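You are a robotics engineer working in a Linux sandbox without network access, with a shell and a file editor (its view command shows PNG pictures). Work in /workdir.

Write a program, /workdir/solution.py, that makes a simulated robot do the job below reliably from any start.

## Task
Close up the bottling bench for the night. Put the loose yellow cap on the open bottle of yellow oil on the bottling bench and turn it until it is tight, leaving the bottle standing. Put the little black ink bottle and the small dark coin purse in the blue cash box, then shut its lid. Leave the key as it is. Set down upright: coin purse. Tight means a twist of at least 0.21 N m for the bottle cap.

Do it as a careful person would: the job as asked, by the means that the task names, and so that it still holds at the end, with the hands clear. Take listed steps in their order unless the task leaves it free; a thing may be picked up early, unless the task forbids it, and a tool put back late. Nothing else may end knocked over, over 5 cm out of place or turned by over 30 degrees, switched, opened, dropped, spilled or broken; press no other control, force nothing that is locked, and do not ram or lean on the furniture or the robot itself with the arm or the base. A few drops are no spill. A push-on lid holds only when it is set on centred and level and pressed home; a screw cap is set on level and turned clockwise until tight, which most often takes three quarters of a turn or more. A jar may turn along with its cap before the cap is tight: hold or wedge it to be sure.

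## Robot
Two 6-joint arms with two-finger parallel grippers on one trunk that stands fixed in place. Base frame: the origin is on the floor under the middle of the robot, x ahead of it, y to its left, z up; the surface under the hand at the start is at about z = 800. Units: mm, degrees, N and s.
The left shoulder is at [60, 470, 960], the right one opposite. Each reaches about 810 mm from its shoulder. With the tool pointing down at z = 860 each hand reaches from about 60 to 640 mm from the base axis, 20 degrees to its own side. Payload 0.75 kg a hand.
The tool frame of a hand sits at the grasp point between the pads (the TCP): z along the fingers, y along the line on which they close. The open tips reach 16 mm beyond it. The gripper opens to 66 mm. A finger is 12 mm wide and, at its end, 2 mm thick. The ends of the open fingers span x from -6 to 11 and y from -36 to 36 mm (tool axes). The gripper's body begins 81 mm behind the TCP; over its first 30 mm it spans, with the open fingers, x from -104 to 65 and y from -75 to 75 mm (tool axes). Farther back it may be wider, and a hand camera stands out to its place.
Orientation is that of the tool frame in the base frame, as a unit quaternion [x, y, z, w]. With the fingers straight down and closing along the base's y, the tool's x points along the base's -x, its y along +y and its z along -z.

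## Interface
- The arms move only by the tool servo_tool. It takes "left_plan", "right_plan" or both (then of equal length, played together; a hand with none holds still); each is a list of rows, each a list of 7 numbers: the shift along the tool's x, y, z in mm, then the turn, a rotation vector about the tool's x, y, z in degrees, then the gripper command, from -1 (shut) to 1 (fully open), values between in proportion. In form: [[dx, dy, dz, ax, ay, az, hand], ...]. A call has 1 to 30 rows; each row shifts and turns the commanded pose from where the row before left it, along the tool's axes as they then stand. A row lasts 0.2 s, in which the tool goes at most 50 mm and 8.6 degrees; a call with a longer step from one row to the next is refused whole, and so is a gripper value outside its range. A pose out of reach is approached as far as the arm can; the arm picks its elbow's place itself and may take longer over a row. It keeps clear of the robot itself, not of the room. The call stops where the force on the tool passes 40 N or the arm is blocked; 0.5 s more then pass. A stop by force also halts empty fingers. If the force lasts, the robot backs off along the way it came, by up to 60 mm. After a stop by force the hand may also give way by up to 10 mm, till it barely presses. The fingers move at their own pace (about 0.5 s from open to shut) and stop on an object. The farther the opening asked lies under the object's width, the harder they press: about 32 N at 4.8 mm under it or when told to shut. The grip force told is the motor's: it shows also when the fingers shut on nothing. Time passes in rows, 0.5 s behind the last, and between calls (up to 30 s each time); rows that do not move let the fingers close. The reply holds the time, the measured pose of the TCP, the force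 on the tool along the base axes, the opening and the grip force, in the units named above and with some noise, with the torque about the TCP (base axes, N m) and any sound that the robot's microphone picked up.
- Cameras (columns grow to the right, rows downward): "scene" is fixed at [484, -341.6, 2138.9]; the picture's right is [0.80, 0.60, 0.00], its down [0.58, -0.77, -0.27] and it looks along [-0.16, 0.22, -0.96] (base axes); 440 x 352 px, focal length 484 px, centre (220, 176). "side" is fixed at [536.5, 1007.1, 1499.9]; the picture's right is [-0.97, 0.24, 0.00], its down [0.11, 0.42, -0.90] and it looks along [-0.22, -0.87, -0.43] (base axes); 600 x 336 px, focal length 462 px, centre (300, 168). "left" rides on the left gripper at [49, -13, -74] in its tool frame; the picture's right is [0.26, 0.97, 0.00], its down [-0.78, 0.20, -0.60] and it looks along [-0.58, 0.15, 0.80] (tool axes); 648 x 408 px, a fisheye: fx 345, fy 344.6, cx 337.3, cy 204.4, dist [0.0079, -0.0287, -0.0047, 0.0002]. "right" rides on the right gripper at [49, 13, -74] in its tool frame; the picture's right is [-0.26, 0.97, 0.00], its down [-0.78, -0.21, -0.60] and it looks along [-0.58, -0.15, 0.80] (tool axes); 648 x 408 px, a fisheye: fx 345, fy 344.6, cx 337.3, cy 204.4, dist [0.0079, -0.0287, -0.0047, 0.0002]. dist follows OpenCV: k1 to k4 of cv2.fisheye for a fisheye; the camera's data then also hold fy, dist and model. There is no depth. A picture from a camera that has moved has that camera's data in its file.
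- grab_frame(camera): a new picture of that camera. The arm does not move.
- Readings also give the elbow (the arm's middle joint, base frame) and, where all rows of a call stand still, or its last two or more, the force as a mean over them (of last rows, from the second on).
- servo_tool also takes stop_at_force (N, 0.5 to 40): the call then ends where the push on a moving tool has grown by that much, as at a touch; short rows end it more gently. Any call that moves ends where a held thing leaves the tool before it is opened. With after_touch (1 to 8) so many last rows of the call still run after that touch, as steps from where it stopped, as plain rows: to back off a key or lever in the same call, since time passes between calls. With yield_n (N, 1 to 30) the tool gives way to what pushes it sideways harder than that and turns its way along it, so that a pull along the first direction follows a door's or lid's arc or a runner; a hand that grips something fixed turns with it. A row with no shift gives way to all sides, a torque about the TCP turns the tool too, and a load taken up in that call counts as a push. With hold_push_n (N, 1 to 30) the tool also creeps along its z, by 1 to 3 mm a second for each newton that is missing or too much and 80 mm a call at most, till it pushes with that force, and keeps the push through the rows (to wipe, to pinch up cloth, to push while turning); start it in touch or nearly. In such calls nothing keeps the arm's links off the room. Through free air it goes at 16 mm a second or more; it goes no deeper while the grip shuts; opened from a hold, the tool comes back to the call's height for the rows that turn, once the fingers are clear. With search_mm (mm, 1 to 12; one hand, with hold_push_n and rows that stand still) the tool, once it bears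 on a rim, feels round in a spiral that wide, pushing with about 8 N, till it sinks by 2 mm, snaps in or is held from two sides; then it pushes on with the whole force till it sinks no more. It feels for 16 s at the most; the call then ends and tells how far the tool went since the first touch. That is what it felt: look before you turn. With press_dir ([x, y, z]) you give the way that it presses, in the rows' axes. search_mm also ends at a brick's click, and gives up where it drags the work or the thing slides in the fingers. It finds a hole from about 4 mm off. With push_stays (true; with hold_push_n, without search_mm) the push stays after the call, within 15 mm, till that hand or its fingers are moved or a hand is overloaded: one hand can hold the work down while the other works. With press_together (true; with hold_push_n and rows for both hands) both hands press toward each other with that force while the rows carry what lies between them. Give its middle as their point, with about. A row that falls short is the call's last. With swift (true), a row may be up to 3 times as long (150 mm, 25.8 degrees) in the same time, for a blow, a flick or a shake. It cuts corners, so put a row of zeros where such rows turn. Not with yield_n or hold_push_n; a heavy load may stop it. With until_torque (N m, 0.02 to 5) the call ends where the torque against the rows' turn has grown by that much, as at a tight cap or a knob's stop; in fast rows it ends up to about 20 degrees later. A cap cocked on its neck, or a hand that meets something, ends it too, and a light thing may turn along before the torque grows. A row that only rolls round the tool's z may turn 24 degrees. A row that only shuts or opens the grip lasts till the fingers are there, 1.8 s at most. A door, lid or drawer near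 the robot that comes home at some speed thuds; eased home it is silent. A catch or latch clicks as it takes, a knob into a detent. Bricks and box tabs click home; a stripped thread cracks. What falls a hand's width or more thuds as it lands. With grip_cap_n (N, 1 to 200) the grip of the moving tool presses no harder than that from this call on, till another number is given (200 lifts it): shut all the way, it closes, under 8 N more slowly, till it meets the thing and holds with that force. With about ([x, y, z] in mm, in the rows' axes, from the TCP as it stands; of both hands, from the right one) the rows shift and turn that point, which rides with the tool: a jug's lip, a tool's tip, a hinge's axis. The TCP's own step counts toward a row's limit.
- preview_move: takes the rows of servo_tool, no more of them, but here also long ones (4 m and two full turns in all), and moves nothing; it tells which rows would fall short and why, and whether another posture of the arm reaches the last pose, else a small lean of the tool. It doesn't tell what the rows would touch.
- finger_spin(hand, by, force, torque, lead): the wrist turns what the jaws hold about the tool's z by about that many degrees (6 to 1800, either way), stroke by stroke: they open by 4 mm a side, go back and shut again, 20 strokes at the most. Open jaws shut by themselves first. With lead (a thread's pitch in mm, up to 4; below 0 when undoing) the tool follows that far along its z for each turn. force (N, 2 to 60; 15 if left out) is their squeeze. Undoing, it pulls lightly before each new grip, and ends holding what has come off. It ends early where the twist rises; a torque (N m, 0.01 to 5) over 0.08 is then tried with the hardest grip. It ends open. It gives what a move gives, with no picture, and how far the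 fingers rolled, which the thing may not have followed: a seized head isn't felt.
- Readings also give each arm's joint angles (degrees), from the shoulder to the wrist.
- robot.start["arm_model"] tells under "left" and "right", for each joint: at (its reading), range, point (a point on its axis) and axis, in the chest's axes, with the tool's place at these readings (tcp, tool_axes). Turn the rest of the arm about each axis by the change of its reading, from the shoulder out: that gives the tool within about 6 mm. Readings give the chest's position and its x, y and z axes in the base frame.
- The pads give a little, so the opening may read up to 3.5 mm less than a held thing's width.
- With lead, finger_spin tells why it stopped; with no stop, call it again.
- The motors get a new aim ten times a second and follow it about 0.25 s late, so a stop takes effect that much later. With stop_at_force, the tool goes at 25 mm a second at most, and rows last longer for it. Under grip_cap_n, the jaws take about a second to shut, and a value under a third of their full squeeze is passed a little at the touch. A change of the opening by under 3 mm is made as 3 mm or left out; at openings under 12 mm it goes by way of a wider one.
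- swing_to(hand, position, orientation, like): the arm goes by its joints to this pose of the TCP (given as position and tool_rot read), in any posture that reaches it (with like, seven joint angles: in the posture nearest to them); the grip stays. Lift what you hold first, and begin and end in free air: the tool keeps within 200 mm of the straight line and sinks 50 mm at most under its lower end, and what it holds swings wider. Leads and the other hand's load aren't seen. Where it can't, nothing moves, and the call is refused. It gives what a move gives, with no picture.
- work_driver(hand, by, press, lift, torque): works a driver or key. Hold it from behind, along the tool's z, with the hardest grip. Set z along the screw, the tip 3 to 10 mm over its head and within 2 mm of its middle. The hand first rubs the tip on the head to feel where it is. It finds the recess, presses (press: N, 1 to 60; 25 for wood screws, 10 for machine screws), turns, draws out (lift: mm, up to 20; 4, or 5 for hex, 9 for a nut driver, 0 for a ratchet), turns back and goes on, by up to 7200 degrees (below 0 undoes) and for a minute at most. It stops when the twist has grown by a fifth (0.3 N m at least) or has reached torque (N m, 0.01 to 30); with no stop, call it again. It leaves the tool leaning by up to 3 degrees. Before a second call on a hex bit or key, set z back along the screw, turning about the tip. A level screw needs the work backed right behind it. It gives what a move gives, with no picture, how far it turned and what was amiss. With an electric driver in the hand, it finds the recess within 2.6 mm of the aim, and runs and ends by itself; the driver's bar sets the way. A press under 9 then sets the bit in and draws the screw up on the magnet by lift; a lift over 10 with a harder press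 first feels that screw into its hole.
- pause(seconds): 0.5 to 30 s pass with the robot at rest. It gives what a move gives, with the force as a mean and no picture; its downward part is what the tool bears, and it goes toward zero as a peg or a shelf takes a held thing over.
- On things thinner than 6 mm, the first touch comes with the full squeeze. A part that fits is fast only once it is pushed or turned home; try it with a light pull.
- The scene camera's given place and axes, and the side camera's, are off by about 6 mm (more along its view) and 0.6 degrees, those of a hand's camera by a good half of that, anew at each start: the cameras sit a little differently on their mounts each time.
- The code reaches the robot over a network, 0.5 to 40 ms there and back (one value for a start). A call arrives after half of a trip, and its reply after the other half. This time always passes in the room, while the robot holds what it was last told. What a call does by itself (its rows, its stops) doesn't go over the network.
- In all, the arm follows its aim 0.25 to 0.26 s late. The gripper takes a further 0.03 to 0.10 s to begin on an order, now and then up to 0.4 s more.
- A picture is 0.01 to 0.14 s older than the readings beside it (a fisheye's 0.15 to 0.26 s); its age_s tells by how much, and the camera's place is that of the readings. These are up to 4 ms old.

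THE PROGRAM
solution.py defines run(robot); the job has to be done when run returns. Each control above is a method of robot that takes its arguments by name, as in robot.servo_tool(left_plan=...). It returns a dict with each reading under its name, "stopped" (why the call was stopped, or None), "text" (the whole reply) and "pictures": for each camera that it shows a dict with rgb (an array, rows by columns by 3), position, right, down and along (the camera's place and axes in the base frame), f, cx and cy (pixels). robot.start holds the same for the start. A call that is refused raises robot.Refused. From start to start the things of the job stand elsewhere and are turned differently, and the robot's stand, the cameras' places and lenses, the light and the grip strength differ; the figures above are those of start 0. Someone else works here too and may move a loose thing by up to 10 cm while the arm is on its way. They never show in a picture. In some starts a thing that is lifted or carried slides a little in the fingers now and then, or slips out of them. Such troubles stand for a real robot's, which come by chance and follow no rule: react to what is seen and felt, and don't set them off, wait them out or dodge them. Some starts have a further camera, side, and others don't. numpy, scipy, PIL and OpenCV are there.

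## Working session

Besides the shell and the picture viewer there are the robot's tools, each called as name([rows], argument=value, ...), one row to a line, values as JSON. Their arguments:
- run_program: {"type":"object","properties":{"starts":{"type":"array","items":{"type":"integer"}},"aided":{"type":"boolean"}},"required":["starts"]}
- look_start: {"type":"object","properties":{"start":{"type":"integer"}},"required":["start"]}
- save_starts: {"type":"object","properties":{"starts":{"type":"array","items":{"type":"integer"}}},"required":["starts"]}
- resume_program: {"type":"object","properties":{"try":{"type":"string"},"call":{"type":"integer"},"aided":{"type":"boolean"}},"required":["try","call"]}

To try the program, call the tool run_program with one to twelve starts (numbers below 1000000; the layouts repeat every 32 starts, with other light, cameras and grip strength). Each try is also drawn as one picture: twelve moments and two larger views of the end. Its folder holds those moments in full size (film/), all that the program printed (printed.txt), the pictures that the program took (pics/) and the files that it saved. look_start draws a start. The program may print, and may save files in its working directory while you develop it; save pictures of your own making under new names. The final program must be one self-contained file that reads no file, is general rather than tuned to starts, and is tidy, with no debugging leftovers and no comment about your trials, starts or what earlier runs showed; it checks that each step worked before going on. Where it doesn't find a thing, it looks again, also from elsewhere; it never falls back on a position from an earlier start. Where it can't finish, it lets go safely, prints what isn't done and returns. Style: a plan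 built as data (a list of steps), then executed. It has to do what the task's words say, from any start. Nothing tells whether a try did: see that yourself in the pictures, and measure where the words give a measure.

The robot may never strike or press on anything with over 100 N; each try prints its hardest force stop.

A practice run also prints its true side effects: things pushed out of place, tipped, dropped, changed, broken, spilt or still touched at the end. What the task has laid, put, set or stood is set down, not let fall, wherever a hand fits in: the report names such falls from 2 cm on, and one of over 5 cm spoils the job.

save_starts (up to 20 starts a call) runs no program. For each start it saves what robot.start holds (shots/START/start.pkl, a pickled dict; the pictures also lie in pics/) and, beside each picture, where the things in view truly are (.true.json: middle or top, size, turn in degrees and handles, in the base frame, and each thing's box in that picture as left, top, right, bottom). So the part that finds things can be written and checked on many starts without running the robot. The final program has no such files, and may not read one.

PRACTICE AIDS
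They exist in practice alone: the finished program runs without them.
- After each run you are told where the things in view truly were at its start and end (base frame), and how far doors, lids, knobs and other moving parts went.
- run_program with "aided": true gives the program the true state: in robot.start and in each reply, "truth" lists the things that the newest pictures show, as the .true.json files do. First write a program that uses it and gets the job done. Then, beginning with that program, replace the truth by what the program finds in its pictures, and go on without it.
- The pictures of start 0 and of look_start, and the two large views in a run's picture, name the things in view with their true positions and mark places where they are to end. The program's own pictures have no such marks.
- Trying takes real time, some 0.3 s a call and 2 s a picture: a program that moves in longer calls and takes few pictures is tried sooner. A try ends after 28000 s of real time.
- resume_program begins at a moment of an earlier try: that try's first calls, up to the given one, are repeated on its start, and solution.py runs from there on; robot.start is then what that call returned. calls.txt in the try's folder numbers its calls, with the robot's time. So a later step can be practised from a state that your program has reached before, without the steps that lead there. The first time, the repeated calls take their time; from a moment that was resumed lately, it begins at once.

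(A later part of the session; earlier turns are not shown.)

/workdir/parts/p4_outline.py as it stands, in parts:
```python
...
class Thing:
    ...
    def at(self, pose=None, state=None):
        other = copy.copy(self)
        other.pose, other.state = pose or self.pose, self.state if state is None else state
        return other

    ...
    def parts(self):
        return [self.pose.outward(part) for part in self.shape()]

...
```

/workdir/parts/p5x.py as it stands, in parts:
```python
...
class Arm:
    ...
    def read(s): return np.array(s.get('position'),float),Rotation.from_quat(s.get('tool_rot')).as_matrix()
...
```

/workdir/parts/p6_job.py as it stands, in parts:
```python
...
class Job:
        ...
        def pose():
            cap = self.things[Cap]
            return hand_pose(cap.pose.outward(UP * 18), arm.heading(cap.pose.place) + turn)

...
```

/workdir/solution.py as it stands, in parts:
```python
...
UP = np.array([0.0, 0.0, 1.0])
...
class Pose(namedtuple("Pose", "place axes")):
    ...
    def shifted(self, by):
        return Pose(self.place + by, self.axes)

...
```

```bash
cd /workdir; cat parts/p4_outline.py
```

```text
# ---------------------------------------------------------------- things

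def rings(*circles, count=40):
    """Points on level circles, each given as (radius, height)."""
    angles = np.linspace(0, 2 * np.pi, count, endpoint=False)
    return np.vstack([np.column_stack([r * np.cos(angles), r * np.sin(angles), np.full(count, z)]) for r, z in circles])


def rounded_box(low, high, radius):
    """Points on the corners of a box with rounded edges."""
    spokes = lattice([0, 1], [0, 1], [0, 1])[1:]
    middle, half = (np.array(high) + low) / 2, (np.array(high) - low) / 2
    corner = half - radius + radius * spokes / norm(spokes)[:, None]
    return np.vstack([middle + corner * signs for signs in lattice([-1, 1], [-1, 1], [-1, 1])])


def block(low, high, radius=0.0):
    """A solid to keep clear of, a box with its upright edges rounded: rows of middle, axes, half sizes and radius."""
    return np.vstack([(np.array(high) + low) / 2, np.eye(3), (np.array(high) - low) / 2, [radius, radius, 0]])


def column(radius, low, high):
    return block([-radius, -radius, low], [radius, radius, high], radius)


def posed(solids, pose):
    solids = np.array(solids)
    solids[:, 0], solids[:, 1:4] = pose.outward(solids[:, 0]), pose.axes @ solids[:, 1:4]
    return list(solids)


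def distances(points, solids):
    """Distance of each point from the nearest solid; negative inside."""
    solids = np.asarray(solids)
    beyond = abs((points - solids[:, :1]) @ solids[:, 1:4]) - solids[:, 4:5] + solids[:, 5:]

    def joined(first, second):
        return np.hypot(np.maximum(first, 0), np.maximum(second, 0)) + np.minimum(np.maximum(first, second), 0)

    return joined(joined(beyond[..., 0], beyond[..., 1]) - solids[:, 5:, 0], beyond[..., 2]).min(0)


class Thing:
    """A thing's shape about the middle of its foot, and its pose.

    Subclasses give the convex parts that show its colour and the solids to keep clear of.
    """

    name = colour = None
    period = 0          # turn about the vertical after which it looks the same; 0 if it is round
    state = 0.0         # a measure that changes its shape, where it has one
    falls = ()          # turns by which it can come to lie after a fall

    def __init__(self, pose=standing(0, 0, 0)):
        self.pose = pose

    def at(self, pose=None, state=None):
        other = copy.copy(self)
        other.pose, other.state = pose or self.pose, self.state if state is None else state
        return other

    def varied(self, values, frame=np.eye(3)):
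        """A copy shifted and turned about its middle, along a frame's axes, and with its state changed."""
        return self.at(self.pose.turned(frame @ values[3:6], self.middle()).shifted(frame @ values[:3]), self.state + values[6])

    def rested(self, height=BENCH_Z):
        return self.at(self.pose.shifted(UP * (height - np.vstack(self.parts())[:, 2].min())))

    def middle(self):
        return self.pose.outward(self.shape()[0].mean(0))

    def parts(self):
        return [self.pose.outward(part) for part in self.shape()]

    def core(self, share):
        """Points inside, this share of the way from each part's middle to its surface."""
        return np.vstack([part.mean(0) + share * (part[::5] - part.mean(0)) for part in self.parts()])

    def solids(self):
        return posed(self.bulk(), self.pose)


class Cap(Thing):
    name, colour, width, grip_heights = "bottle cap", "yellow", 31.0, (8.5, 8.5)
    falls = ([180, 0, 0], [90, 0, 0])
    SHAPE = [rings((15.5, 0.5), (15.6, 14.5))]

    def shape(self):
        return self.SHAPE

    def bulk(self):
        return [column(15.5, 0, 15)]


class Ink(Thing):
    name, colour, width, grip_heights = "ink bottle", "dark", 26.5, (19, 25)
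    falls = ([90, 0, 0],)
    SHAPE = [rings((12.5, 0), (13, 26)), rings((8.7, 24), (8.7, 51))]

    def shape(self):
        return self.SHAPE

    def bulk(self):
        return [column(13.5, 0, 36), column(9, 36, 51)]


class Purse(Thing):
    name, colour, width, grip_heights, period = "coin purse", "dark", 26.0, (34, 46), 180
    falls = ([90, 0, 0],)
    SHAPE = [rounded_box([-34.4, -12.5, 0], [34.4, 12.5, 56.5], 9.5)]

    def shape(self):
        return self.SHAPE

    def bulk(self):
        return [block([-35, -13, 0], [35, 13, 65], 5)]


class Bottle(Thing):
    """The oil is what shows; the state is its depth."""

    name, colour, width, grip_heights, state = "oil bottle", "oil", 29.0, (218, 218), 153.0
    HEIGHT = 224.0

    def shape(self):
        return [rings((28, 4), (28, self.state))]

    def bulk(self):
        return [column(31, 0, 185), column(22, 185, 200), column(15.5, 200, 240)]


class CappedBottle(Cap):
    """Another clear bottle, which shows only by its cap."""

    name, falls = "capped bottle", ()
    SHAPE = [Cap.SHAPE[0] + UP * 212.5]

    def bulk(self):
        return Bottle().bulk()


class CashBox(Thing):
    """x runs along the hinge and y from the lock to the hinge; the state is the lid's angle."""

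    name, colour, period, state = "cash box", "blue", 360, 80.0
    FLOOR = 4.0
    BODY, LID = rounded_box([-125, -82, 0], [125, 82, 55], 1), rounded_box([-125, -170, 0], [125, -2, 29], 5)

    def hinge(self):
        """The lid's frame in that of the box."""
        return Pose(np.array([0.0, 86.0, 55.0]), rot([-self.state, 0, 0]))

    def shape(self):
        return [self.BODY, self.hinge().outward(self.LID)]

    def bulk(self):
        def walls(front, back, height):
            return ([block([-125, y, 0], [125, y + 3, height]) for y in (front, back - 3)]
                    + [block([x, front, 0], [x + 3, back, height]) for x in (-125, 122)])

        lock_and_key, top = block([-18, -113, 20], [18, -70, 44]), block([-125, -171, 24], [125, 0, 29])
        hook, handle = block([-8, -168, -21], [8, -152, 24]), block([-50, -110, 29], [50, -60, 38])
        return walls(-84, 84, 55) + [lock_and_key] + posed(walls(-171, 0, 29) + [top, hook, handle], self.hinge())


# ---------------------------------------------------------------- finding things

def colour_mask(view, colour):
    red, blue, bright = view.red, view.blue, view.bright
    if colour == "yellow":
        return (blue < -0.4) & (red > 0.01) & (bright > -1.1)
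    if colour == "oil":
        return (blue + 3 * red < -0.17) & (blue < -0.08) & (abs(red) < 0.13) & (bright > -0.9)
    if colour == "blue":
        return (view.cold > 0.12) & (blue > 0.35)
    return (bright < -0.72) & (blue - red < 0.5) & (red > -0.2)


def edge_image(view, colour):
    """An image whose values rise from a thing of this colour to what surrounds it."""
    red, green, blue = np.moveaxis(view.rgb, 2, 0)
    if colour == "yellow":
        return blue - 0.6 * red - 0.1 * green
    if colour == "oil":
        return 100 * np.clip(view.blue + 3 * view.red, -0.6, 0.05)
    if colour == "blue":
        return 1.2 * red - blue
    return np.maximum(green, 2 * blue - red)


def trace_outline(view, parts):
    """Evenly spread spots on the visible outline of convex parts: two corner indices and a share each."""
    points, polygons = np.vstack(parts), [view.polygon(part) for part in parts]
    spacing = max(2.0, sum(cv2.arcLength(polygon, True) for polygon in polygons) / 160)
    spots, offset = [], 0
    for part, own in zip(parts, polygons):
        first = view.hull(part) + offset
        second, offset = np.roll(first, -1), offset + len(part)
        ends = np.r_[0, np.cumsum(norm(view.project(points[second]) - view.project(points[first])) + 1e-6)]
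        where = np.interp(np.arange(spacing / 2, ends[-1], spacing), ends, np.arange(len(ends)))
        first, second, share = first[np.int32(where)], second[np.int32(where)], where % 1
        pixels = view.project(points[first] + (points[second] - points[first]) * share[:, None])
        spots += [spot for *spot, pixel in zip(first, second, share, pixels)
                  if all(cv2.pointPolygonTest(other, tuple(pixel), True) < -2 for other in polygons if other is not own)]
    return [np.array(each) for each in zip(*spots)]


def fit_outline(views, thing, spread, reaches, frame=np.eye(3)):
    """The thing, varied within the spread till its outline lies on the pictures' edges.

    Edges are sought within each reach in turn. Also gives the share of the visible outline that found its edge.
    """
    basis = np.eye(7)[np.flatnonzero(spread)]
    values, support = np.zeros(len(basis)), 0.0
    images = [edge_image(view, thing.colour) for view in views]
    for reach in reaches:
        parts, sightings = thing.varied(values @ basis, frame).parts(), []
        points = np.vstack(parts)
        for view, image in zip(views, images):
            outline = trace_outline(view, parts)
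            if not outline:
                continue
            first, second, share = outline
            tangents = points[second] - points[first]
            pixels, normals = edge_normals(view, points[first] + tangents * share[:, None], tangents)
            span = np.clip(round(reach * view.focal[0] / norm(points.mean(0) - view.place)), 2, 30)
            offsets, rises = find_edges(image, pixels, normals, span)
            found = pixels + normals * offsets[:, None]
            visible = view.is_free(pixels) & view.is_free(found - 2 * normals) & view.is_free(found + 2 * normals)
            weights = visible * np.clip((rises - 3) / 12, 0, 1) * 2 / max(span, 3)
            sightings.append((view, first, second, share[:, None], found, normals * weights[:, None], visible))
        if not sightings:
            break

        def misfit(guess):
            moved = np.vstack(thing.varied(guess @ basis, frame).parts())
            return np.concatenate([((view.project(moved[a] + (moved[b] - moved[a]) * share) - found) * normals).sum(1)
                                   for view, a, b, share, found, normals, _ in sightings])

        values = robust_fit(misfit, values, basis @ spread, 1.2)[0]
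        strong = np.concatenate([norm(sighting[5]) > 0 for sighting in sightings])
        support = (strong & (abs(misfit(values)) < 1)).sum() / max(sum(s[6].sum() for s in sightings), 10)
    return thing.varied(values @ basis, frame), support


def views_of(thing, views, others):
    """The pictures that show some of a thing, less what other things hide of it."""
    points, shown = np.vstack(thing.parts()), []
    for view in views:
        if view.is_free(view.project(points)).any():
            rays = np.linspace(points[::9], view.place, 60, endpoint=False)[1:].reshape(-1, 3)
            view = view.without([part for other in others if distances(rays, other.solids()).min() < 3
                                 for part in other.parts()])
            shown += [view] if view.is_free(view.project(points)).mean() > 0.15 else []
    return shown


def likeness(views, thing):
    """Up to 1, by how far a thing is seen whole and its colour fills its outline and ends there."""
    contrasts, shares = [0.0], [0.15]
    for view in views:
        inside, coloured = view.silhouette(thing.parts()), colour_mask(view, thing.colour)
        margin = int(np.clip(np.sqrt(inside.sum()) / 4, 2, 12))
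        around = cv2.dilate(inside, np.ones((2 * margin + 1,) * 2, np.uint8)) - inside
        filled, spilled = ((coloured * area * view.free).sum() / ((area * view.free).sum() + 3) for area in (inside, around))
        contrasts.append(filled - spilled)
        shares.append(view.is_free(view.project(np.vstack(thing.parts()))).mean())
    return np.average(contrasts, weights=shares) * max(shares)


def colour_spots(views, thing, near, radius, count):
    """Places within a radius where the pictures agree on a patch of a thing's colour and size."""
    size = np.sqrt(np.prod(np.ptp(np.vstack(thing.parts()), axis=0)[:2]))
    xs, ys = (np.arange(middle - radius, middle + radius, size / 8) for middle in near[:2])
    grid = lattice(xs[(xs > 210) & (xs < 780)], ys, [thing.middle()[2]]).reshape(-1, len(ys), 3)
    votes, voters = 0.0, 1.0
    for view in views:
        seen = view.sample(np.dstack([colour_mask(view, thing.colour) * view.free, view.free]), grid)
        inner, outer = blur(seen, 2.2), blur(seen, 9)
        votes = votes + np.maximum(inner[..., 0] - inner[..., 1] * outer[..., 0] / (outer[..., 1] + 0.01), 0)
        voters = voters + inner[..., 1]
    votes = votes / voters ** 0.7
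    peaks = (votes == cv2.dilate(votes, np.ones((9, 9), np.uint8))) & (votes > 0.05)
    return grid[peaks][np.argsort(-votes[peaks])[:count]]


def best_fill(views, thing, spot):
    """The place near a spot, and the turn, at which most of a thing shows its colour."""
    middle, size = thing.middle(), np.ptp(np.vstack(thing.parts()), axis=0)[:2].max()
    points = np.vstack([thing.core(0.5), thing.core(0.9)])
    period = thing.period if tilt(thing.pose.axes) % 180 < 1 else 360
    places = spot + lattice(*[np.linspace(-0.4, 0.4, 11) * size] * 2, [0])
    yaws = np.arange(0, max(period, 1), 10)
    trials = np.vstack([places[:, None] + (points - middle) @ rot(UP * yaw).T for yaw in yaws])
    fill = sum(view.sample(blur(np.float32(colour_mask(view, thing.colour) - 0.7) * view.free, 2), trials).sum(1)
               for view in views)
    turn, place = divmod(fill.argmax(), len(places))
    return thing.at(thing.pose.turned(UP * yaws[turn], middle).shifted(places[place] - middle))


def refine(views, thing, others, reach):
    """Fit a resting thing to the pictures; also gives a score, near 1 if it is there and None if it is out of sight."""
    views = views_of(thing, views, others)
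    if not views:
        return thing, None
    turns = thing.period or tilt(thing.pose.axes) % 180 > 1
    spread = [reach, reach, 0, 0, 0, 10 if turns else 0, 10 if type(thing).state else 0]
    thing, support = fit_outline(views, thing, spread, np.geomspace(reach, 2, 4))
    return thing, support * likeness(views, thing)


def search(views, thing, others, near, radius):
    """The best match for a resting thing within a radius, and its score."""
    size = np.ptp(np.vstack(thing.parts()), axis=0)[:2].max()
    spots = colour_spots(views, thing, near, radius, 2 if size > 100 else 16)
    found = [refine(views, best_fill(views, thing, spot), others, 5 + size / 10) for spot in spots]
    taken = [solid for other in others for solid in other.solids()]
    found = [(each, score) for each, score in found if score and not (taken and distances(each.core(0.7), taken).min() < 0)]
    return max(found + [(thing, 0.0)], key=lambda match: match[1])


def find_neck(view, guess):
    """The middle of a bottle's mouth seen from above: the point about which the picture is most ringed."""
    image = np.dstack([2 * view.blue, view.bright])
    spokes = rings(*[(radius, 0) for radius in np.arange(8, 17, 0.3)], count=72).reshape(-1, 72, 3)

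    def ringed(centre):
        steps = np.tanh(np.diff(view.sample(image, centre + spokes), axis=0) / 0.04)
        return ((steps * view.sample(view.free, centre + spokes)[1:, :, None]).mean(1) ** 2).sum()

    for step in (0.7, 0.1):
        guess = max(guess + lattice(*[np.arange(-9, 10) * step] * 2, [0]), key=ringed)
    return guess, ringed(guess)
```

```bash
cd /workdir; cat parts/p5_arm.py
```

```text
# ---------------------------------------------------------------- arms

PINCH = np.array([2.5, 0.0, 10.0])      # the middle of the pads' ends, in the tool frame
WIDE_OPEN = 66.0
CUBE = lattice(*[[-1, 0, 1]] * 3)
MARGIN = 22.0                           # room kept around the arm in free moves
# Balls (x, y, z, radius) that hold one finger, y counted from its pad, and the rest of the hand.
FINGER_BALLS = np.array([[3, 2, 12, 5.5], [2, 5, 2, 8.5], [-5, 9, -13, 10], [6, 9, -13, 10], [-10, 14, -33, 13],
                         [9, 14, -33, 13], [-10, 19, -58, 19], [10, 19, -58, 19]])
HAND_BALLS = np.array([[x, y, -96, 21] for x in (-14, 14) for y in (-58, -29, 0, 29, 58)]
                      + [[-85, 0, -110, 35], [-50, 0, -122, 25], [47, 0, -88, 28], [0, 0, -128, 38], [0, 0, -165, 33]])
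# Balls on the forearm: share of the way from wrist to elbow, inward shift along the wrist's axis, radius.
FOREARM_BALLS = np.array([[share, 0, 30] for share in np.arange(0, 0.85, 0.08)] + [[0.27, 22, 28], [0.92, 0, 45]])


class Arm:
    """Moves one arm by its joint angles, clear of given solids, and knows what it holds."""

    def __init__(self, robot, side):
        self.robot, self.side, self.reply = robot, side, robot.start
        self.chain = Chain(robot.start, side)
        self.aim, self.opening = self.joints(), WIDE_OPEN
        self.held = None        # the thing in the fingers, posed in the tool's frame
        self.random = np.random.default_rng(0)

    def reading(self, name):
        return np.array(self.reply[f"{self.side}_{name}"], float)

    def read_pose(self):
        return Pose(self.reading("position"), Rotation.from_quat(self.reading("tool_rot")).as_matrix())

    def joints(self):
        return self.chain.inverse(*self.read_pose())[0]

    def tool(self):
        return self.chain.true_tool(self.joints())

    def load(self):
        """The held thing, posed in the room."""
        return self.held.at(self.tool() @ self.held.pose)

    def heading(self, point):
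        return bearing(point - self.chain.shoulder)

    def look(self):
        view = View(self.robot.grab_frame(camera=self.side)["pictures"][self.side])
        view.ride_on(self.chain, self.read_pose(), self.reading("grip_width"))
        return view

    def balls(self, joints, held, opening):
        """Centres and radii of balls that hold the arm and its load at these true joint angles; the hand's come first."""
        position, axes, joint_axes, points = self.chain.forward(joints)
        balls = [HAND_BALLS] + [(FINGER_BALLS + [0, opening / 2, 0, 0]) * [1, side, 1, 1] for side in (-1, 1)]
        if held:
            middle, *_, half, _ = held.bulk()[0]
            centres = held.pose.outward(middle + CUBE * (half - half.min()))
            balls.append(np.column_stack([centres, np.full(len(centres), half.min())]))
        balls = np.vstack(balls)
        centres = np.vstack([position + balls[:, :3] @ axes.T, (points[1] + 2 * points[2]) / 3,
                             points[4] + FOREARM_BALLS[:, :2] @ [points[2] - points[4], -np.sign(points[0, 1]) * joint_axes[4]]])
        return centres + self.chain.error[Chain.BASE], np.r_[balls[:, 3], 45, FOREARM_BALLS[:, 2]]

    def clearance(self, joints, solids, held, opening):
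        """Least distance of the arm and its load from the solids, and of the hand's body from the bench."""
        centres, radii = self.balls(joints, held, opening)
        return min((distances(centres, solids) - radii).min(), (centres[:, 2] - radii)[:len(HAND_BALLS)].min() - BENCH_Z - 10)

    def reach(self, pose):
        """The true joint angles for a pose, and how far it lies within the arm's reach and limits."""
        joints, spare = self.chain.inverse(pose.place - self.chain.error[Chain.BASE], pose.axes)
        motors = joints - self.chain.error[Chain.OFFSET]
        slack = min(*(motors - self.chain.limits[:, 0]), *(self.chain.limits[:, 1] - motors), motors[2] - 20, motors[4] - 12)
        return joints, min(2 * (spare - 4), 3 * (slack - 3))

    def room(self, pose, solids, held=None, opening=0.0):
        """The lesser of reach and clearance at a pose."""
        joints, spare = self.reach(pose)
        return min(spare, self.clearance(joints, solids, held, opening))

    def span(self, first, last):
        """A measure in mm of the way between two sets of joint angles."""
        marks = [Pose(*self.chain.forward(joints)[:2]).outward([[0, 0, 30], [-110, 0, -110], [0, 0, -200]])
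                 for joints in (first, last)]
        return norm(marks[0] - marks[1]).mean() + 0.5 * abs(first - last).max()

    def route(self, goal, solids):
        """A short, clear way from the present true joint angles to the goal's, with up to two stops between."""
        nodes, opening = [self.reach(self.tool())[0], goal], self.reading("grip_width")
        solids = np.array(solids + [block([200, -900, 0], [1000, 900, BENCH_Z + 15])])

        def tool(joints):
            return Pose(*self.chain.forward(joints)[:2])

        ends = [(tool(node).place, self.clearance(node, solids, self.held, opening)) for node in nodes]

        def is_clear(joints):
            place = tool(joints).place
            needed = min(MARGIN, *(room - 3 + 0.1 * norm(place - end) for end, room in ends))
            return self.clearance(joints, solids, self.held, opening) >= needed

        @functools.lru_cache(None)
        def length(edge):
            return self.span(*(nodes[k] for k in edge)) + 20

        @functools.lru_cache(None)
        def is_open(edge):
            return all(map(is_clear, self.random.permutation(np.linspace(*(nodes[k] for k in edge), int(length(edge) / 8)))))

        for batch in range(10):
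            firsts = [k for k in range(2, len(nodes)) if is_open((0, k))]
            lasts = [k for k in range(2, len(nodes)) if is_open((k, 1))]
            ways = [(0, 1)] + [tuple(dict.fromkeys((0, first, last, 1))) for first in firsts for last in lasts]
            for edges in sorted((list(zip(way, way[1:])) for way in ways), key=lambda edges: sum(map(length, edges))):
                if all(map(is_open, edges)):
                    return [(nodes[first], nodes[last]) for first, last in edges]
            for _ in range(150):
                share, size = np.clip(self.random.uniform(-0.4, 1.4), 0, 1), self.random.uniform(0.1, 1 + 0.15 * batch)
                pose = tool(nodes[0] + share * (goal - nodes[0]))
                outward = towards(self.heading(pose.place) - 90) * self.random.uniform(-10, 60)
                pose = pose.turned(size * (outward + self.random.normal(0, 12, 3)), pose.place)
                joints, spare = self.reach(pose.shifted(size * self.random.normal(150 * UP, 70)))
                if spare > 5 and tool(joints).place[0] > 230 and is_clear(joints):
                    nodes.append(joints)
        raise Failed(f"the {self.side} arm has no clear way")

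    def follow(self, path):
        """Send the motors' aim through these joint angles, one a row, and come to rest."""
        path = [*path, path[-1]]
        for first in range(0, len(path), 30):
            aims = [self.aim] + path[first:first + 30]
            poses = [Pose(*self.chain.forward(aim)[:2]) for aim in aims]
            steps = [before.inverse() @ after for before, after in zip(poses, poses[1:])]
            rows = [np.r_[step.place, rotvec(step.axes), 2 * self.opening / WIDE_OPEN - 1].tolist() for step in steps]
            try:
                self.reply, self.aim = self.robot.servo_tool(**{f"{self.side}_plan": rows}), aims[-1]
            except self.robot.Refused as refusal:
                raise Failed(str(refusal)) from refusal
            if self.reply["stopped"]:
                self.aim = self.joints()
                raise Failed(self.reply["stopped"])
            if self.held and self.reading("grip_width") < 0.4 * self.held.width:
                raise Failed(f"the {self.held.name} has left the fingers")

    def sweep(self, goal, pace=1.0):
        """Go straight to these joint angles, starting and ending softly."""
        poses = [Pose(*self.chain.forward(joints)[:2]) for joints in np.linspace(self.aim, goal, 9)]
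        rows = 8 * max(max(norm(after.place - before.place) / 46, norm(rotvec(before.axes.T @ after.axes)) / 8)
                       for before, after in zip(poses, poses[1:])) / pace
        times = np.linspace(0, 1, int(rows) + 5)[1:-1]
        speeds = np.minimum(np.minimum(times, 1 - times) * (len(times) + 1) / 3, 1)
        self.follow(self.aim + np.outer(np.cumsum(speeds) / speeds.sum(), goal - self.aim))

    def step(self, goal):
        """Shift each motor's aim by what its joint lacks to these angles, which makes up for its friction."""
        self.follow(np.linspace(self.aim, self.aim + np.clip(goal - self.joints(), -8, 8), 3)[1:])

    def move_to(self, pose, solids):
        """Go to a pose around the solids: in sweeps where there is room, else in small steps."""
        goal, spare = self.reach(pose)
        if spare < 0:
            raise Failed(f"the {self.side} arm does not reach {np.round(pose.place)}")
        opening = self.reading("grip_width")
        for first, last in self.route(goal, solids):
            way = np.linspace(first, last, int(self.span(first, last) / 8) + 2)[1:]
            for tight, run in itertools.groupby(way, lambda joints: self.clearance(joints, solids, self.held, opening) < 16):
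                motors = [joints - self.chain.offsets(joints) for joints in run]
                for angles in motors if tight else []:
                    self.step(angles)
                if not tight:
                    self.sweep(motors[-1], 0.6 if self.held else 1.0)

    def nudge(self, pose):
        """One step toward a pose; gives what the tool then lacks to it."""
        self.step(self.chain.motor_angles(*pose))
        return pose.place - self.tool().place

    def settle(self, pose, within):
        """Work against the joints' friction till the tool is this near a pose."""
        gap = pose.place - self.tool().place
        for _ in range(12):
            if norm(gap * [1, 1, 0.5]) > within:
                gap = self.nudge(pose)
        if norm(gap) > within + 4:
            raise Failed(f"the {self.side} hand stays {norm(gap):.0f} mm off its aim")

    def glide(self, goal, step=7.0):
        """Go along a line in steps, each of which makes up for what the last one lacked."""
        start = self.tool()
        count = int(max(norm(goal.place - start.place) / step, norm(rotvec(start.axes.T @ goal.axes)) / 4)) + 1
        for share in np.linspace(0, 1, count + 1)[1:]:
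            if norm(self.nudge(start.toward(goal, share))) > step + 9:
                raise Failed(f"something holds the {self.side} hand back")

    def lower(self, pose, depth):
        """Go down through a pose till the tool is borne or this far below it; gives its height over the pose."""
        free_aim = self.aim
        for height in np.arange(self.tool().place[2] - pose.place[2] - 1.5, -depth - 1, -1.5):
            before = self.tool().place[2]
            if -self.nudge(pose.shifted(UP * height))[2] > (5.5 if height < 3 else 8):
                break
            if self.tool().place[2] < before - 0.6:
                free_aim = self.aim
        height = self.tool().place[2] - pose.place[2]
        self.follow([free_aim])
        return height

    def push(self, force, gain):
        """The change of aim that goes this share of the way to pressing straight down with a force."""
        axes, points = self.chain.forward(self.joints())[2:]
        torques = np.cross(axes, points[4] - points) @ (self.reading("ft_force") - UP * force) / 1000
        return gain * torques * [1 / 2.5, 1 / 2.3, 1 / 3.2, 0, 0, 0]

    def grip(self, opening):
        self.opening = min(opening, WIDE_OPEN)
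        self.follow([self.aim])
```

```bash
cd /workdir; cat parts/p6_job.py
```

```text
# ---------------------------------------------------------------- the job

HOVER = 45.0            # how far over a grasp the hand begins and ends
LEAST_ROOM = 5.0        # clearance under which a grasp is not tried
FOUND = 0.38            # score from which a search counts as a find
YAWS = np.arange(-165, 166, 15)
# Where the left hand looks over the bench from, as x, y, z and yaw; the right hand's round is the mirror image.
ROUND = [(270, 430, 1150, 0), (350, 300, 1110, 40), (470, 320, 1110, 0), (420, 400, 1110, -70), (350, 300, 1110, -70),
         (330, 220, 1130, -10), (260, 160, 1130, 15), (255, 290, 1140, -35)]
PARK = (250, 500, 1160, 0)


# Where a thing may be put: a function from values to its pose, their bounds, and one from its pose to rooms and a cost.
Target = namedtuple("Target", "pose bounds rate")


def optimise(rate, bounds, failure):
    """The values within bounds for which rate, which gives a list of rooms and a cost, is best."""
    def penalty(values):
        rooms, cost = rate(values)
        return (np.maximum(MARGIN - np.array(rooms), 0) ** 2).sum() / 15 + cost

    for seed in range(3):
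        values = differential_evolution(penalty, bounds, strategy="rand1bin", maxiter=12 * len(bounds), popsize=8, tol=0, atol=0.1,
                                        mutation=(0.3, 0.8), seed=seed, polish=False).x
        if min(rate(values)[0]) >= LEAST_ROOM:
            return values
    raise Failed(failure)


class Job:
    """The robot, what it knows of the bench, and the steps of the job."""

    def __init__(self, robot):
        self.robot, self.arms = robot, [Arm(robot, "right"), Arm(robot, "left")]
        self.map, self.things, self.bottle_home = None, {}, None

    # ---- looking

    def others(self, *kinds):
        held = [type(arm.held) for arm in self.arms]
        return [thing for kind, thing in self.things.items() if kind not in (*kinds, *held)]

    def solids(self, *without):
        platform = block([-300, -900, 0], [195, 900, BENCH_Z + 45])
        return [platform] + [solid for thing in self.others(*without) for solid in thing.solids()]

    def arms_for(self, point):
        return sorted(self.arms, key=lambda arm: norm(point - arm.chain.shoulder))

    def visit(self, arm, x, y, z, yaw):
        side = np.sign(arm.chain.shoulder[1])
        arm.move_to(hand_pose(np.array([x, side * y, z]), side * yaw), self.solids())

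    def park(self, arms):
        for arm in arms:
            if norm(abs(arm.tool().place) - PARK[:3]) > 40:
                self.visit(arm, *PARK)

    def scene(self):
        self.park(self.arms)
        view = View(self.robot.grab_frame(camera="scene")["pictures"]["scene"])
        if self.map:
            view.place, view.axes = self.map.scene.place, self.map.scene.axes
        return view

    def round(self, arm, scatter=0.0):
        """Pictures from a round over the bench, its stops scattered by up to so much."""
        views = []
        arm.grip(WIDE_OPEN)
        for stop in ROUND:
            self.visit(arm, *(stop + scatter * arm.random.uniform([-1, -0.5, 0, -1], [0.5, 1, 0, 1])))
            views.append(arm.look())
        self.park([arm])
        return views

    def find(self, views, kind):
        """Seek a thing over the whole bench, standing or fallen; tells whether it was found."""
        others = self.others(kind)
        for fall in ([0, 0, 0], *kind.falls):
            model = kind(Pose(np.zeros(3), rot(fall))).rested()
            thing, score = search(views, model, others, np.array([450, 0]), 650)
            if score > FOUND:
                self.things[kind] = thing
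                return True
        return False

    def confirm(self, arm, kind, learn=False):
        """Refine a thing's place from where the hand is."""
        view = arm.look()
        if learn:
            self.map.learn(view)
        thing, score = refine([view], self.things[kind], self.others(kind), 8)
        if not score or score < 0.15 or norm(thing.middle() - self.things[kind].middle()) > 12:
            raise Failed(f"the {kind.name} is not where it was")
        self.things[kind] = thing
        return thing

    def measure_load(self, arm):
        """See how the held thing sits in the fingers."""
        view, tool = arm.look(), arm.tool()
        thing, support = fit_outline([view], arm.load(), [4, 0.7, 4, 0.5, 6, 0.5, 0], (8, 5, 3, 1.5, 1), tool.axes)
        if support > 0.45:
            arm.held = thing.at(tool.inverse() @ thing.pose)
        return view

    # ---- handling

    @staticmethod
    def rate_placing(arm, held, target, values, solids):
        goal = target.pose(*values)
        (rooms, cost), tool = target.rate(goal), goal @ held.pose.inverse()
        return rooms + [arm.room(tool.shifted(UP * lift), solids, held, held.width + 12) for lift in (0, HOVER)], cost

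    def plan_placing(self, arm, target):
        """The best pose for the held thing within a target."""
        solids = np.array(self.solids())
        return target.pose(*optimise(lambda values: self.rate_placing(arm, arm.held, target, values, solids),
                                     target.bounds, f"no room to put the {arm.held.name} down"))

    def plan_grasp(self, arm, thing, target):
        """A tool pose in a thing's frame that leaves room both where it is and within a target, and its pose there."""
        solids, heading = np.array(self.solids(type(thing))), arm.heading(thing.middle())

        def tool(turn, lean, height):
            yaw = bearing(thing.pose.axes[:, 0]) + 180 * (turn > 0) if thing.period else heading + turn
            return hand_pose(thing.pose.outward(UP * height), yaw, lean, PINCH)

        def rate(values):
            pose = tool(*values[:3])
            rooms, cost = self.rate_placing(arm, thing.at(pose.inverse() @ thing.pose), target, values[3:], solids)
            rooms += [arm.room(pose.shifted(UP * lift), solids, None, thing.width + 16) for lift in (0, HOVER)]
            return rooms, cost + 0.1 * abs(values[1]) + 0.1 * values[2]

        values = optimise(rate, [(-170, 170), (-45, 55), thing.grip_heights] + target.bounds, f"no room to take the {thing.name}")
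        return thing.pose.inverse() @ tool(*values[:3]), target.pose(*values[3:])

    def in_box(self, thing, reserved=None):
        """The cash box's floor as a target, less some balls that are to stay free."""
        box = self.things[CashBox]

        def rate(pose):
            return [] if reserved is None else [(distances(reserved[0], thing.at(pose).solids()) - reserved[1]).min()], 0.0

        return Target(lambda x, y, yaw: box.pose @ standing(x, y, box.FLOOR, yaw), [(-105, 105), (-65, 50), (-200, 200)], rate)

    def on_neck(self):
        """The bottle's mouth as a target for the cap."""
        mouth = self.things[Bottle].pose.outward(UP * Bottle.HEIGHT)
        return Target(lambda yaw: standing(*mouth, yaw), [(-200, 200)], lambda pose: ([], 0.0))

    def close_on(self, arm, kind, grasp):
        """Shut the fingers on a thing, from its hover, looking twice on the way down."""
        pose = self.confirm(arm, kind, learn=True).pose @ grasp
        arm.settle(pose.shifted(UP * HOVER), 4)
        arm.glide(pose.shifted(UP * 6))
        arm.glide(pose, 3.5)
        thing = self.confirm(arm, kind)
        arm.settle(thing.pose @ grasp, 1.2)
        arm.grip(0)
        width = arm.reading("grip_width")
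        if abs(width + 1.5 - thing.width) > 6:
            raise Failed(f"the fingers shut to {width:.0f} mm, so not on the {thing.name}")
        held = thing.at(arm.tool().inverse() @ thing.pose)
        arm.held = held.at(held.pose.shifted([0, -held.middle()[1], 0]))

    def pick(self, arm, kind, target, lift=HOVER):
        grasp = self.plan_grasp(arm, self.things[kind], target)[0]
        self.park([other for other in self.arms if other is not arm])
        arm.grip(kind.width + 16)
        arm.move_to((self.things[kind].pose @ grasp).shifted(UP * HOVER), self.solids())
        self.close_on(arm, kind, grasp)
        arm.glide(arm.tool().shifted(UP * lift))

    def carry(self, arm, target):
        """Bring the held thing over its best place within a target; gives its pose there."""
        self.measure_load(arm)
        goal = self.plan_placing(arm, target)
        arm.move_to((goal @ arm.held.pose.inverse()).shifted(UP * HOVER), self.solids())
        return goal

    def let_go(self, arm):
        thing, arm.held = arm.load(), None
        self.things[type(thing)] = thing
        above = arm.tool().shifted(UP * HOVER)
        arm.grip(thing.width + 12)
        arm.glide(above, 5)

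    def put(self, arm, target):
        goal, kind = self.carry(arm, target), type(arm.held)
        self.measure_load(arm)
        pose = goal @ arm.held.pose.inverse()
        arm.glide(pose.shifted(UP * 10))
        height = arm.lower(pose, 8)
        if height > 8:
            raise Failed(f"the {kind.name} was held up {height:.0f} mm over its place")
        self.let_go(arm)
        self.things[kind] = self.things[kind].at(goal)
        self.confirm(arm, kind)

    def swing_lid(self, angle):
        """Push the lid along its arc to an angle with shut fingertips; gives the arm that did."""
        box = self.things[CashBox]
        side, lead = (35, 8) if angle < box.state else (-10, -8)
        angles = np.linspace(box.state, angle, 4)
        solids = [np.array(self.solids(CashBox) + box.at(state=now).solids()) for now in angles]

        def tool(now, along, yaw, lean):
            return hand_pose((box.pose @ box.at(state=now).hinge()).outward([along, -152, side]), yaw, lean, PINCH)

        def rate(values):
            arm = self.arms[int(values[0])]
            rooms = [arm.room(tool(now + lead, *values[1:]), each) for now, each in zip(angles, solids)]
            return rooms, 0.05 * abs(values[1]) + 0.1 * abs(values[3])

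        choice, *values = optimise(rate, [(0, 1.99), (-100, 100), (-200, 200), (-40, 45)], "no room to push the lid")
        arm = self.arms[int(choice)]
        self.park([other for other in self.arms if other is not arm])
        arm.grip(0)
        arm.move_to(tool(box.state + lead, *values), self.solids())
        for now in np.linspace(box.state + lead, angle, int(abs(box.state + lead - angle) / 2.5) + 2)[1:]:
            if norm(arm.nudge(tool(now, *values))) > 16:
                raise Failed(f"the lid does not go past {now:.0f} degrees")
            self.things[CashBox] = box.at(state=np.clip(now, *sorted((box.state, angle))))
        return arm

    # ---- the steps

    def survey(self):
        """Calibrate both arms and find the things."""
        scene = self.scene()
        self.map, views = BenchMap(scene, [arm.chain for arm in self.arms]), [scene]
        for arm in self.arms:
            views += self.round(arm)
            if not self.map.calibrate(views[-len(ROUND):]):
                raise Failed(f"the {arm.side} hand's pictures of the bench do not agree")
        self.find(views, CappedBottle)
        for kind in (CashBox, Bottle, Cap, Purse, Ink):
            if not self.find(views, kind):
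                raise Failed(f"the {kind.name} is not to be seen")

    def sight_neck(self, arm):
        """Look straight down into the bottle's mouth, and correct its place by that."""
        bottle, solids = self.things[Bottle], self.solids()
        mouth, eye = bottle.pose.outward(UP * (Bottle.HEIGHT - 4)), self.map.eye(arm.chain)
        yaw, = optimise(lambda values: ([arm.room(hand_pose(mouth + UP * 145, values[0], -12, eye), solids, arm.held) - 5],
                                        0.01 * abs(wrap(values[0] - bearing(-arm.tool().axes[:, 0])))),
                        [(-200, 200)], "no room to look into the bottle")
        pose = hand_pose(mouth + UP * 145, yaw, -12, eye)
        arm.move_to(pose, solids)
        arm.settle(pose, 2)
        view = arm.look()
        found, score = find_neck(view.without(arm.load().parts()), mouth)
        self.things[Bottle] = bottle.at(bottle.pose.shifted(found - mouth))

    def seat_cap(self):
        arm = self.arms_for(self.things[Bottle].middle())[0]
        if not arm.held:
            self.pick(arm, Cap, self.on_neck())
        self.sight_neck(arm)
        goal = self.carry(arm, self.on_neck())
        for offset in [np.zeros(3)] * 2 + list(rings((1.3, 0), count=5)):
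            self.measure_load(arm)
            pose = goal.shifted(offset) @ arm.held.pose.inverse()
            arm.glide(pose.shifted(UP * 14))
            if arm.lower(pose, 12) < -4.5:
                return self.let_go(arm)
            arm.glide(pose.shifted(UP * 22))
        raise Failed("the cap stays on the rim of the bottle's mouth")

    def grip_cap(self, arm, turn):
        """Take the cap on the bottle from straight above, with the wrist turned so far from its middle."""
        def pose():
            cap = self.things[Cap]
            return hand_pose(cap.pose.outward(UP * 18), arm.heading(cap.pose.place) + turn)

        arm.grip(Cap.width + 16)
        arm.move_to(pose().shifted(UP * 32), self.solids(Bottle))
        for height in (14, 0):
            cap, support = fit_outline([arm.look()], self.things[Cap], [6, 6, 4, 0, 0, 0, 0], (8, 4, 2, 1))
            if support < 0.6:
                raise Failed("the cap is not where it was set")
            self.things[Cap] = cap
            arm.glide(pose().shifted(UP * height), 4)
        arm.settle(pose(), 0.6)
        arm.grip(0)
        if abs(arm.reading("grip_width") + 1.5 - Cap.width) > 4:
            raise Failed("the fingers did not shut on the cap")

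    def twist(self, arm, force, stroke):
        """Turn the gripped cap clockwise, pressing the bottle to the bench so that it does not turn along.

        Gives the torques that were read since the cap began to resist.
        """
        unloaded, height, torques = arm.aim, arm.tool().place[2], []
        for share in (0.3, 0.6, 0.9):
            arm.follow([arm.aim + arm.push(share * 16, 0.6)])
        while arm.aim[5] - unloaded[5] < stroke and arm.tool().place[2] > BENCH_Z + Bottle.HEIGHT + 3:
            step = arm.push(force if torques else 16, 0.4 if torques else 0.25) + np.eye(6)[5] * (3 if torques else 10)
            arm.follow([arm.aim + step / 2, arm.aim + step])
            torque = arm.reading("ft_torque")[2]
            torques = torques + [torque] if torque > 0.14 else []
            if len(torques) >= 12 or (len(torques) >= 4 and np.mean(torques[-4:]) > 0.33):
                break
        arm.follow(np.linspace(arm.aim, np.r_[unloaded[:5], arm.joints()[5]], 4)[1:])
        return torques

    def tighten_cap(self):
        arm = self.arms_for(self.things[Bottle].middle())[0]
        self.things[Cap] = Cap(standing(*self.things[Cap].pose.place))
        for _ in range(5):
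            self.grip_cap(arm, 140)
            torques = self.twist(arm, 27, 280)
            above = arm.tool().shifted(UP * 32)
            arm.grip(Cap.width + 16)
            arm.glide(above, 5)
            if len(torques) >= 4 and np.mean(torques[-4:]) > 0.27:
                return
        raise Failed("the cap does not get tight")

    def stow(self, kind):
        arm = self.arms_for(self.things[kind].middle())[0]
        target = self.in_box(self.things[kind])
        if not arm.held:
            self.pick(arm, kind, target)
        self.put(arm, target)

    def shut_lid(self):
        arm = self.swing_lid(2)
        pose = arm.tool().shifted(-UP * 5)
        arm.lower(pose, 8)
        unloaded = arm.aim
        for _ in range(4):
            arm.follow([arm.aim + arm.push(32, 0.5)])
        arm.follow([unloaded])
        self.things[CashBox] = self.things[CashBox].at(state=0)
        arm.glide(pose.shifted(UP * 30))
```

```bash
cd /workdir; cat parts/dbg.py parts/exp7.py; cat dev.py; cat t8.py; cat t4.py; cat mont.py
```

```text
# ================= development logging
import pickle, time, sys, traceback, builtins, os
np.set_printoptions(suppress=True,linewidth=200)
def log(*a):
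    with open('log.txt','a') as f: builtins.print(*[np.round(x,2) if isinstance(x,(np.ndarray,float,np.floating)) else x for x in a],file=f)
def print(*a): builtins.print(*a); log('##',*a)
PICS=[]; TRUTH={}; NCALL=[0]; JOB=[None]
def _note(r):
    out=[]
    for t in r.get('truth') or []:
        if t['name'] in('oil bottle','bottle cap','ink bottle','coin purse','cash box','cash box lid','cash box key') and 'centre' in t and not(t['name']=='bottle cap' and t['centre'][1]>300):
            v=[t['now']] if 'now' in t else [int(x) for x in t['centre']+[t['yaw'],t['tilt']]]
            if TRUTH.get(t['name'])!=v: TRUTH[t['name']]=v; out.append(t['name'].replace('bottle','').replace('cash box ','').strip()+str(v).replace(',',''))
    return ' '.join(out)
def _wrap(cls,name,after):
    f=getattr(cls,name) if cls else globals()[name]
    @functools.wraps(f)
    def g(*a,**k):
        r=None
        try: r=f(*a,**k); return r
        finally: after(r,*a)
    setattr(cls,name,g) if cls else globals().__setitem__(name,g)
def _where(): return '/'.join([f.name for f in traceback.extract_stack() if f.filename==_where.__code__.co_filename and f.name not in('g','_where','_follow','_look','_fit','run','step','nudge','<lambda>','<module>','main')][-2:])
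def _follow(r,a,path):
    NCALL[0]+=1+len(path)//30; p=a.tool(); ex=[l for l in a.reply['text'].split('\n') if not l.startswith(('left_','right_','clock','chest','right joints','left joints','stops so far'))]
    lag=a.read_pose().place-a.chain.forward(a.aim)[0]
    log(NCALL[0],a.side[0],_where(),np.round(p.place,1),'lag',np.int32(np.round(lag)),'J6',round(a.joints()[5]),'F',np.int32(np.round(a.reading('ft_force'))),'Tz',a.reading('ft_torque')[2],'w',a.reading('grip_width'),_note(a.reply),*ex)
_wrap(Arm,'follow',_follow)
def _pack(v): return {k:(np.uint8(x) if k=='rgb' else x) for k,x in v.__dict__.items() if k not in('red','blue','bright','cold','texture','covered')}
def _look(v,*a):
    if v is not None: NCALL[0]+=1; v.n=len(PICS); v.tag=_where(); PICS.append(v)
_wrap(Arm,'look',_look); _wrap(Job,'scene',_look)
FITS=[]
def _fit(r,views,thing,*a):
    if r and len(views)==1 and 'search' not in [f.name for f in traceback.extract_stack()]:
        t=r[0]; FITS.append((views[0].n,t.name,t.parts(),r[1])); log('  fit',views[0].n,_where(),t.name,np.round(t.pose.place,1),'d',np.round(t.middle()-thing.middle(),1),'yaw',round(bearing(t.pose.axes[:,0])),'tilt',round(tilt(t.pose.axes),1),'state',round(t.state,1),'sup',r[1])
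_wrap(None,'fit_outline',_fit)
_wrap(None,'refine',lambda r,*a:r and 'search' not in [f.name for f in traceback.extract_stack()] and log('  refine',r[0].name,r[0].pose.place,r[0].state,r[1]))
_wrap(None,'search',lambda r,*a:r and log('  search',r[0].name,r[0].pose.place,round(bearing(r[0].pose.axes[:,0])),round(tilt(r[0].pose.axes)),r[0].state,r[1]))
_wrap(None,'find_neck',lambda r,v,g:r and log('  neck',v.n,r[0],'d',r[0]-g,r[1],'cam',v.place-r[0]))
_wrap(None,'optimise',lambda r,rate,b,f,*a:log('  opt',f[11:],r,*([] if r is None else [np.round(rate(r)[0])])))
_wrap(BenchMap,'calibrate',lambda r,m,V:log('  cal',r,m.agreement(m.links),V[0].chain.error))
_wrap(Job,'__init__',lambda r,j,robot:(JOB.__setitem__(0,j),log(_note(robot.start))))
_wrap(Job,'measure_load',lambda r,j,a:a.held and log('  held',a.held.middle(),a.held.pose.axes[:,2]*57.3))
_run=run
def run(robot):
    t0=time.process_time()
    try: _run(robot)
    except Exception: log(traceback.format_exc()); raise
    finally:
        log('cpu',time.process_time()-t0)
        pickle.dump(dict(views=[{k:(tuple(x) if k=='mount' and x else x) for k,x in _pack(v).items() if k!='chain'} for v in PICS],fits=FITS),open('data.pkl','wb'))
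def run(robot):
    j=Job(robot); j.survey(); j.seat_cap(); j.tighten_cap(); j.swing_lid(102); j.stow(Ink); j.stow(Purse); j.shut_lid(); j.scene()
import os,pickle,time,sys,glob
os.environ.setdefault('OMP_NUM_THREADS','1'); os.environ.setdefault('OPENBLAS_NUM_THREADS','1')
for _p in sorted(glob.glob('/workdir/parts/p[0-9]_*.py')): exec(compile(open(_p).read(),_p,'exec'))
from mont import mont
np.set_printoptions(suppress=True,linewidth=200,precision=2)
def mkview(l,chains):
    v=View(l['pic']); v.tag=l['tag']; v.truth=l.get('truth')
    if l['cam'] in chains:
        s=l['cam']; r=l['r']; c=chains[s]; p=np.array(r[s+'_position'],float); R=Rotation.from_quat(r[s+'_tool_rot']).as_matrix()
        v.ride_on(c,Pose(p,R),r[s+'_grip_width'])
    return v
def tr(T,n):
    x=[t for t in T if t['name']==n and 'centre' in t and not(n=='bottle cap' and t['centre'][1]>300)]; return x[0] if x else None
def load(run):
    D=pickle.load(open(run+'/data.pkl','rb')); chains={s:Chain(D['start'],s) for s in('right','left')}
    V=[mkview(l,chains) for l in D['log']]; T=sum([l['truth'] or [] for l in D['log']],[])
    if not os.path.exists(run+'/cal2.pkl'):
        M=BenchMap(V[0],list(chains.values()))
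        for c in chains.values():
            W=[v for v in V if v.chain is c and v.tag=='cal']; t=time.process_time()
            if W: ok=M.calibrate(W); print(run,ok,M.agreement(M.links),c.error[:11],round(time.process_time()-t,1))
        pickle.dump(([(v.place,v.axes) for v in V],[c.error for c in chains.values()]),open(run+'/cal2.pkl','wb'))
    P,E=pickle.load(open(run+'/cal2.pkl','rb'))
    for c,e in zip(chains.values(),E): c.error=e
    for v,p in zip(V,P):
        if v.chain: v.follow_hand()
        v.place,v.axes=p
    return T,V,chains
RUNS=sorted(glob.glob('/workdir/runs/014_*'),key=lambda s:int(s.split('start')[1]))
def draw(v,things,scale=1,mask=None):
    im=np.uint8(v.rgb[...,::-1]).copy()
    if mask: im[colour_mask(v,mask)&(v.free>0)]//=2; im[...,2][colour_mask(v,mask)&(v.free>0)]+=120
    im=cv2.resize(im,None,fx=scale,fy=scale,interpolation=cv2.INTER_CUBIC)
    for t in things:
        for p in t.parts(): cv2.polylines(im,[np.int32(((v.polygon(p)+.5)*scale-.5)*16)],True,(0,255,0),1,cv2.LINE_AA,4)
    return im
def truthing(T,K): t=tr(T,K.name); return K(standing(*t['centre'][:2],yaw=t['yaw']))
from dev import *
import json
class Rob: pass
def job(k):
    r=Rob(); r.start=pickle.load(open(f'shots/{k}/start.pkl','rb')); J=Job(r)
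    T=sum([json.load(open(f))['things'] for f in glob.glob(f'shots/{k}/pics/*.true.json')],[])
    T+=sum([json.load(open(f))['things'] for f in glob.glob(f'shots/{k+32}/pics/*.true.json')],[])
    if os.path.exists(f'runs/014_start{k}'): T+=sum([l['truth'] or [] for l in pickle.load(open(f'runs/014_start{k}/data.pkl','rb'))['log']],[])
    for K in(CashBox,Bottle,Cap,Purse,Ink):
        if tr(T,K.name): J.things[K]=truthing(T,K)
    J.things[CashBox].state=76
    return J
def desc(a,p):
    return 'lean %.0f J'%(180-tilt(p.axes))+str(np.int32(a.reach(p)[0][3:]))
if __name__=='__main__':
  for k in eval(sys.argv[1]):
    if k==1: continue
    J=job(k); a=J.arms[1]; box=J.things[CashBox]; out=[]
    res=None
    for i,K in enumerate((Purse,Ink,Purse)):
        t0=time.process_time(); t=J.things[K]
        try:
            g,goal=J.plan_grasp(a,t,J.in_box(t,res)); h=t.at(g.inverse()); S=J.solids(K); res=None
            if i==0: res=a.balls(a.reach(goal@g)[0],h,40); continue
            out.append(f'{desc(a,t.pose@g)} pick {a.room(t.pose@g,S,None,t.width+16):.0f} place {a.room(goal@g,S,h,38):.0f} {a.room((goal@g).shifted(UP*45),S,h,38):.0f} {np.int32(np.round(box.pose.inward(goal.place)[:2]))} {np.int32(a.reach(goal@g)[0][3:])} {time.process_time()-t0:.0f}s'); J.things[K]=t.at(goal)
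        except Failed as e: out.append('FAIL '+str(e))
    print(k,np.int32(box.pose.place[:2]),round(bearing(box.pose.axes[:,0])),' | '.join(out),flush=True)
from dev import *
_ref=refine; ALL=[]
def refine(*a):
    r=_ref(*a); ALL.append(r); return r
import dev; dev.refine=refine
for run in RUNS:
    T,V,ch=load(run); known=[]; print(run)
    if len(sys.argv)>1: V=eval(sys.argv[1])
    for K in(CashBox,Bottle,Cap,Purse,Ink):
        t0=time.process_time(); ALL.clear(); th,s=search(V,K().rested(),known,np.array([450,0]),650); t=tr(T,K.name)
        if s>.25: known.append(th)
        e=th.pose.place[:2]-t['centre'][:2]; wrong=max([(round(s1,2),np.round(x.pose.place[:2]).tolist()) for x,s1 in ALL if s1 and norm(x.pose.place[:2]-t['centre'][:2])>20]+[(0,)])
        print(f'  {K.name:11s}',e,round(wrap(bearing(th.pose.axes[:,0])-t['yaw'],K.period or 1e-3),1),th.state and round(th.state,1),'score %.2f'%s,'wrong',*wrong,'t %.1f'%(time.process_time()-t0),'BAD'*int(norm(e)>15))
import sys,cv2,numpy as np
def mont(ims,cols,out,labels=None,scale=1):
    ims=[cv2.imread(i) if isinstance(i,str) else i for i in ims]
    if scale!=1: ims=[cv2.resize(i,None,fx=scale,fy=scale,interpolation=cv2.INTER_CUBIC if scale>1 else cv2.INTER_AREA) for i in ims]
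    h=max(i.shape[0] for i in ims); w=max(i.shape[1] for i in ims)
    rows=-(-len(ims)//cols)
    M=np.zeros((rows*h,cols*w,3),np.uint8)
    for k,i in enumerate(ims):
        i=i.copy()
        if i.ndim==2: i=cv2.cvtColor(i,cv2.COLOR_GRAY2BGR)
        if labels: cv2.putText(i,str(labels[k]),(4,16),0,.55,(0,255,255),2)
        M[k//cols*h:k//cols*h+i.shape[0],k%cols*w:k%cols*w+i.shape[1]]=i
    cv2.imwrite(out,M)
if __name__=='__main__':
    cam=sys.argv[1]; ss=sys.argv[4:]
    mont([f'shots/{s}/pics/000_{cam}.png' for s in ss],int(sys.argv[2]),sys.argv[3],ss)
```

```bash
cd /workdir; python3 - <<'E'
import re
p='parts/p4_outline.py'; s=open(p).read()
s=s.replace("""        return self.at(self.pose.shifted(UP * (height - np.vstack(self.parts())[:, 2].min())))""","""        return self.at(self.pose.shifted(UP * (height - np.vstack([self.pose.place, *self.parts()])[:, 2].min())))""")
open(p,'w').write(s)
p='parts/p6_job.py'; s=open(p).read()
s=s.replace("YAWS = np.arange(-165, 166, 15)\n","")
open(p,'w').write(s)
E
cat > mk.sh <<'E'
#!/bin/sh
cd /workdir; cat parts/p[0-9]_*.py "$@" parts/dbg.py > solution.py; python3 -c "import ast;ast.parse(open('solution.py').read())"
E
chmod +x mk.sh; ./mk.sh parts/exp7.py
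```

```text
(no output)
```

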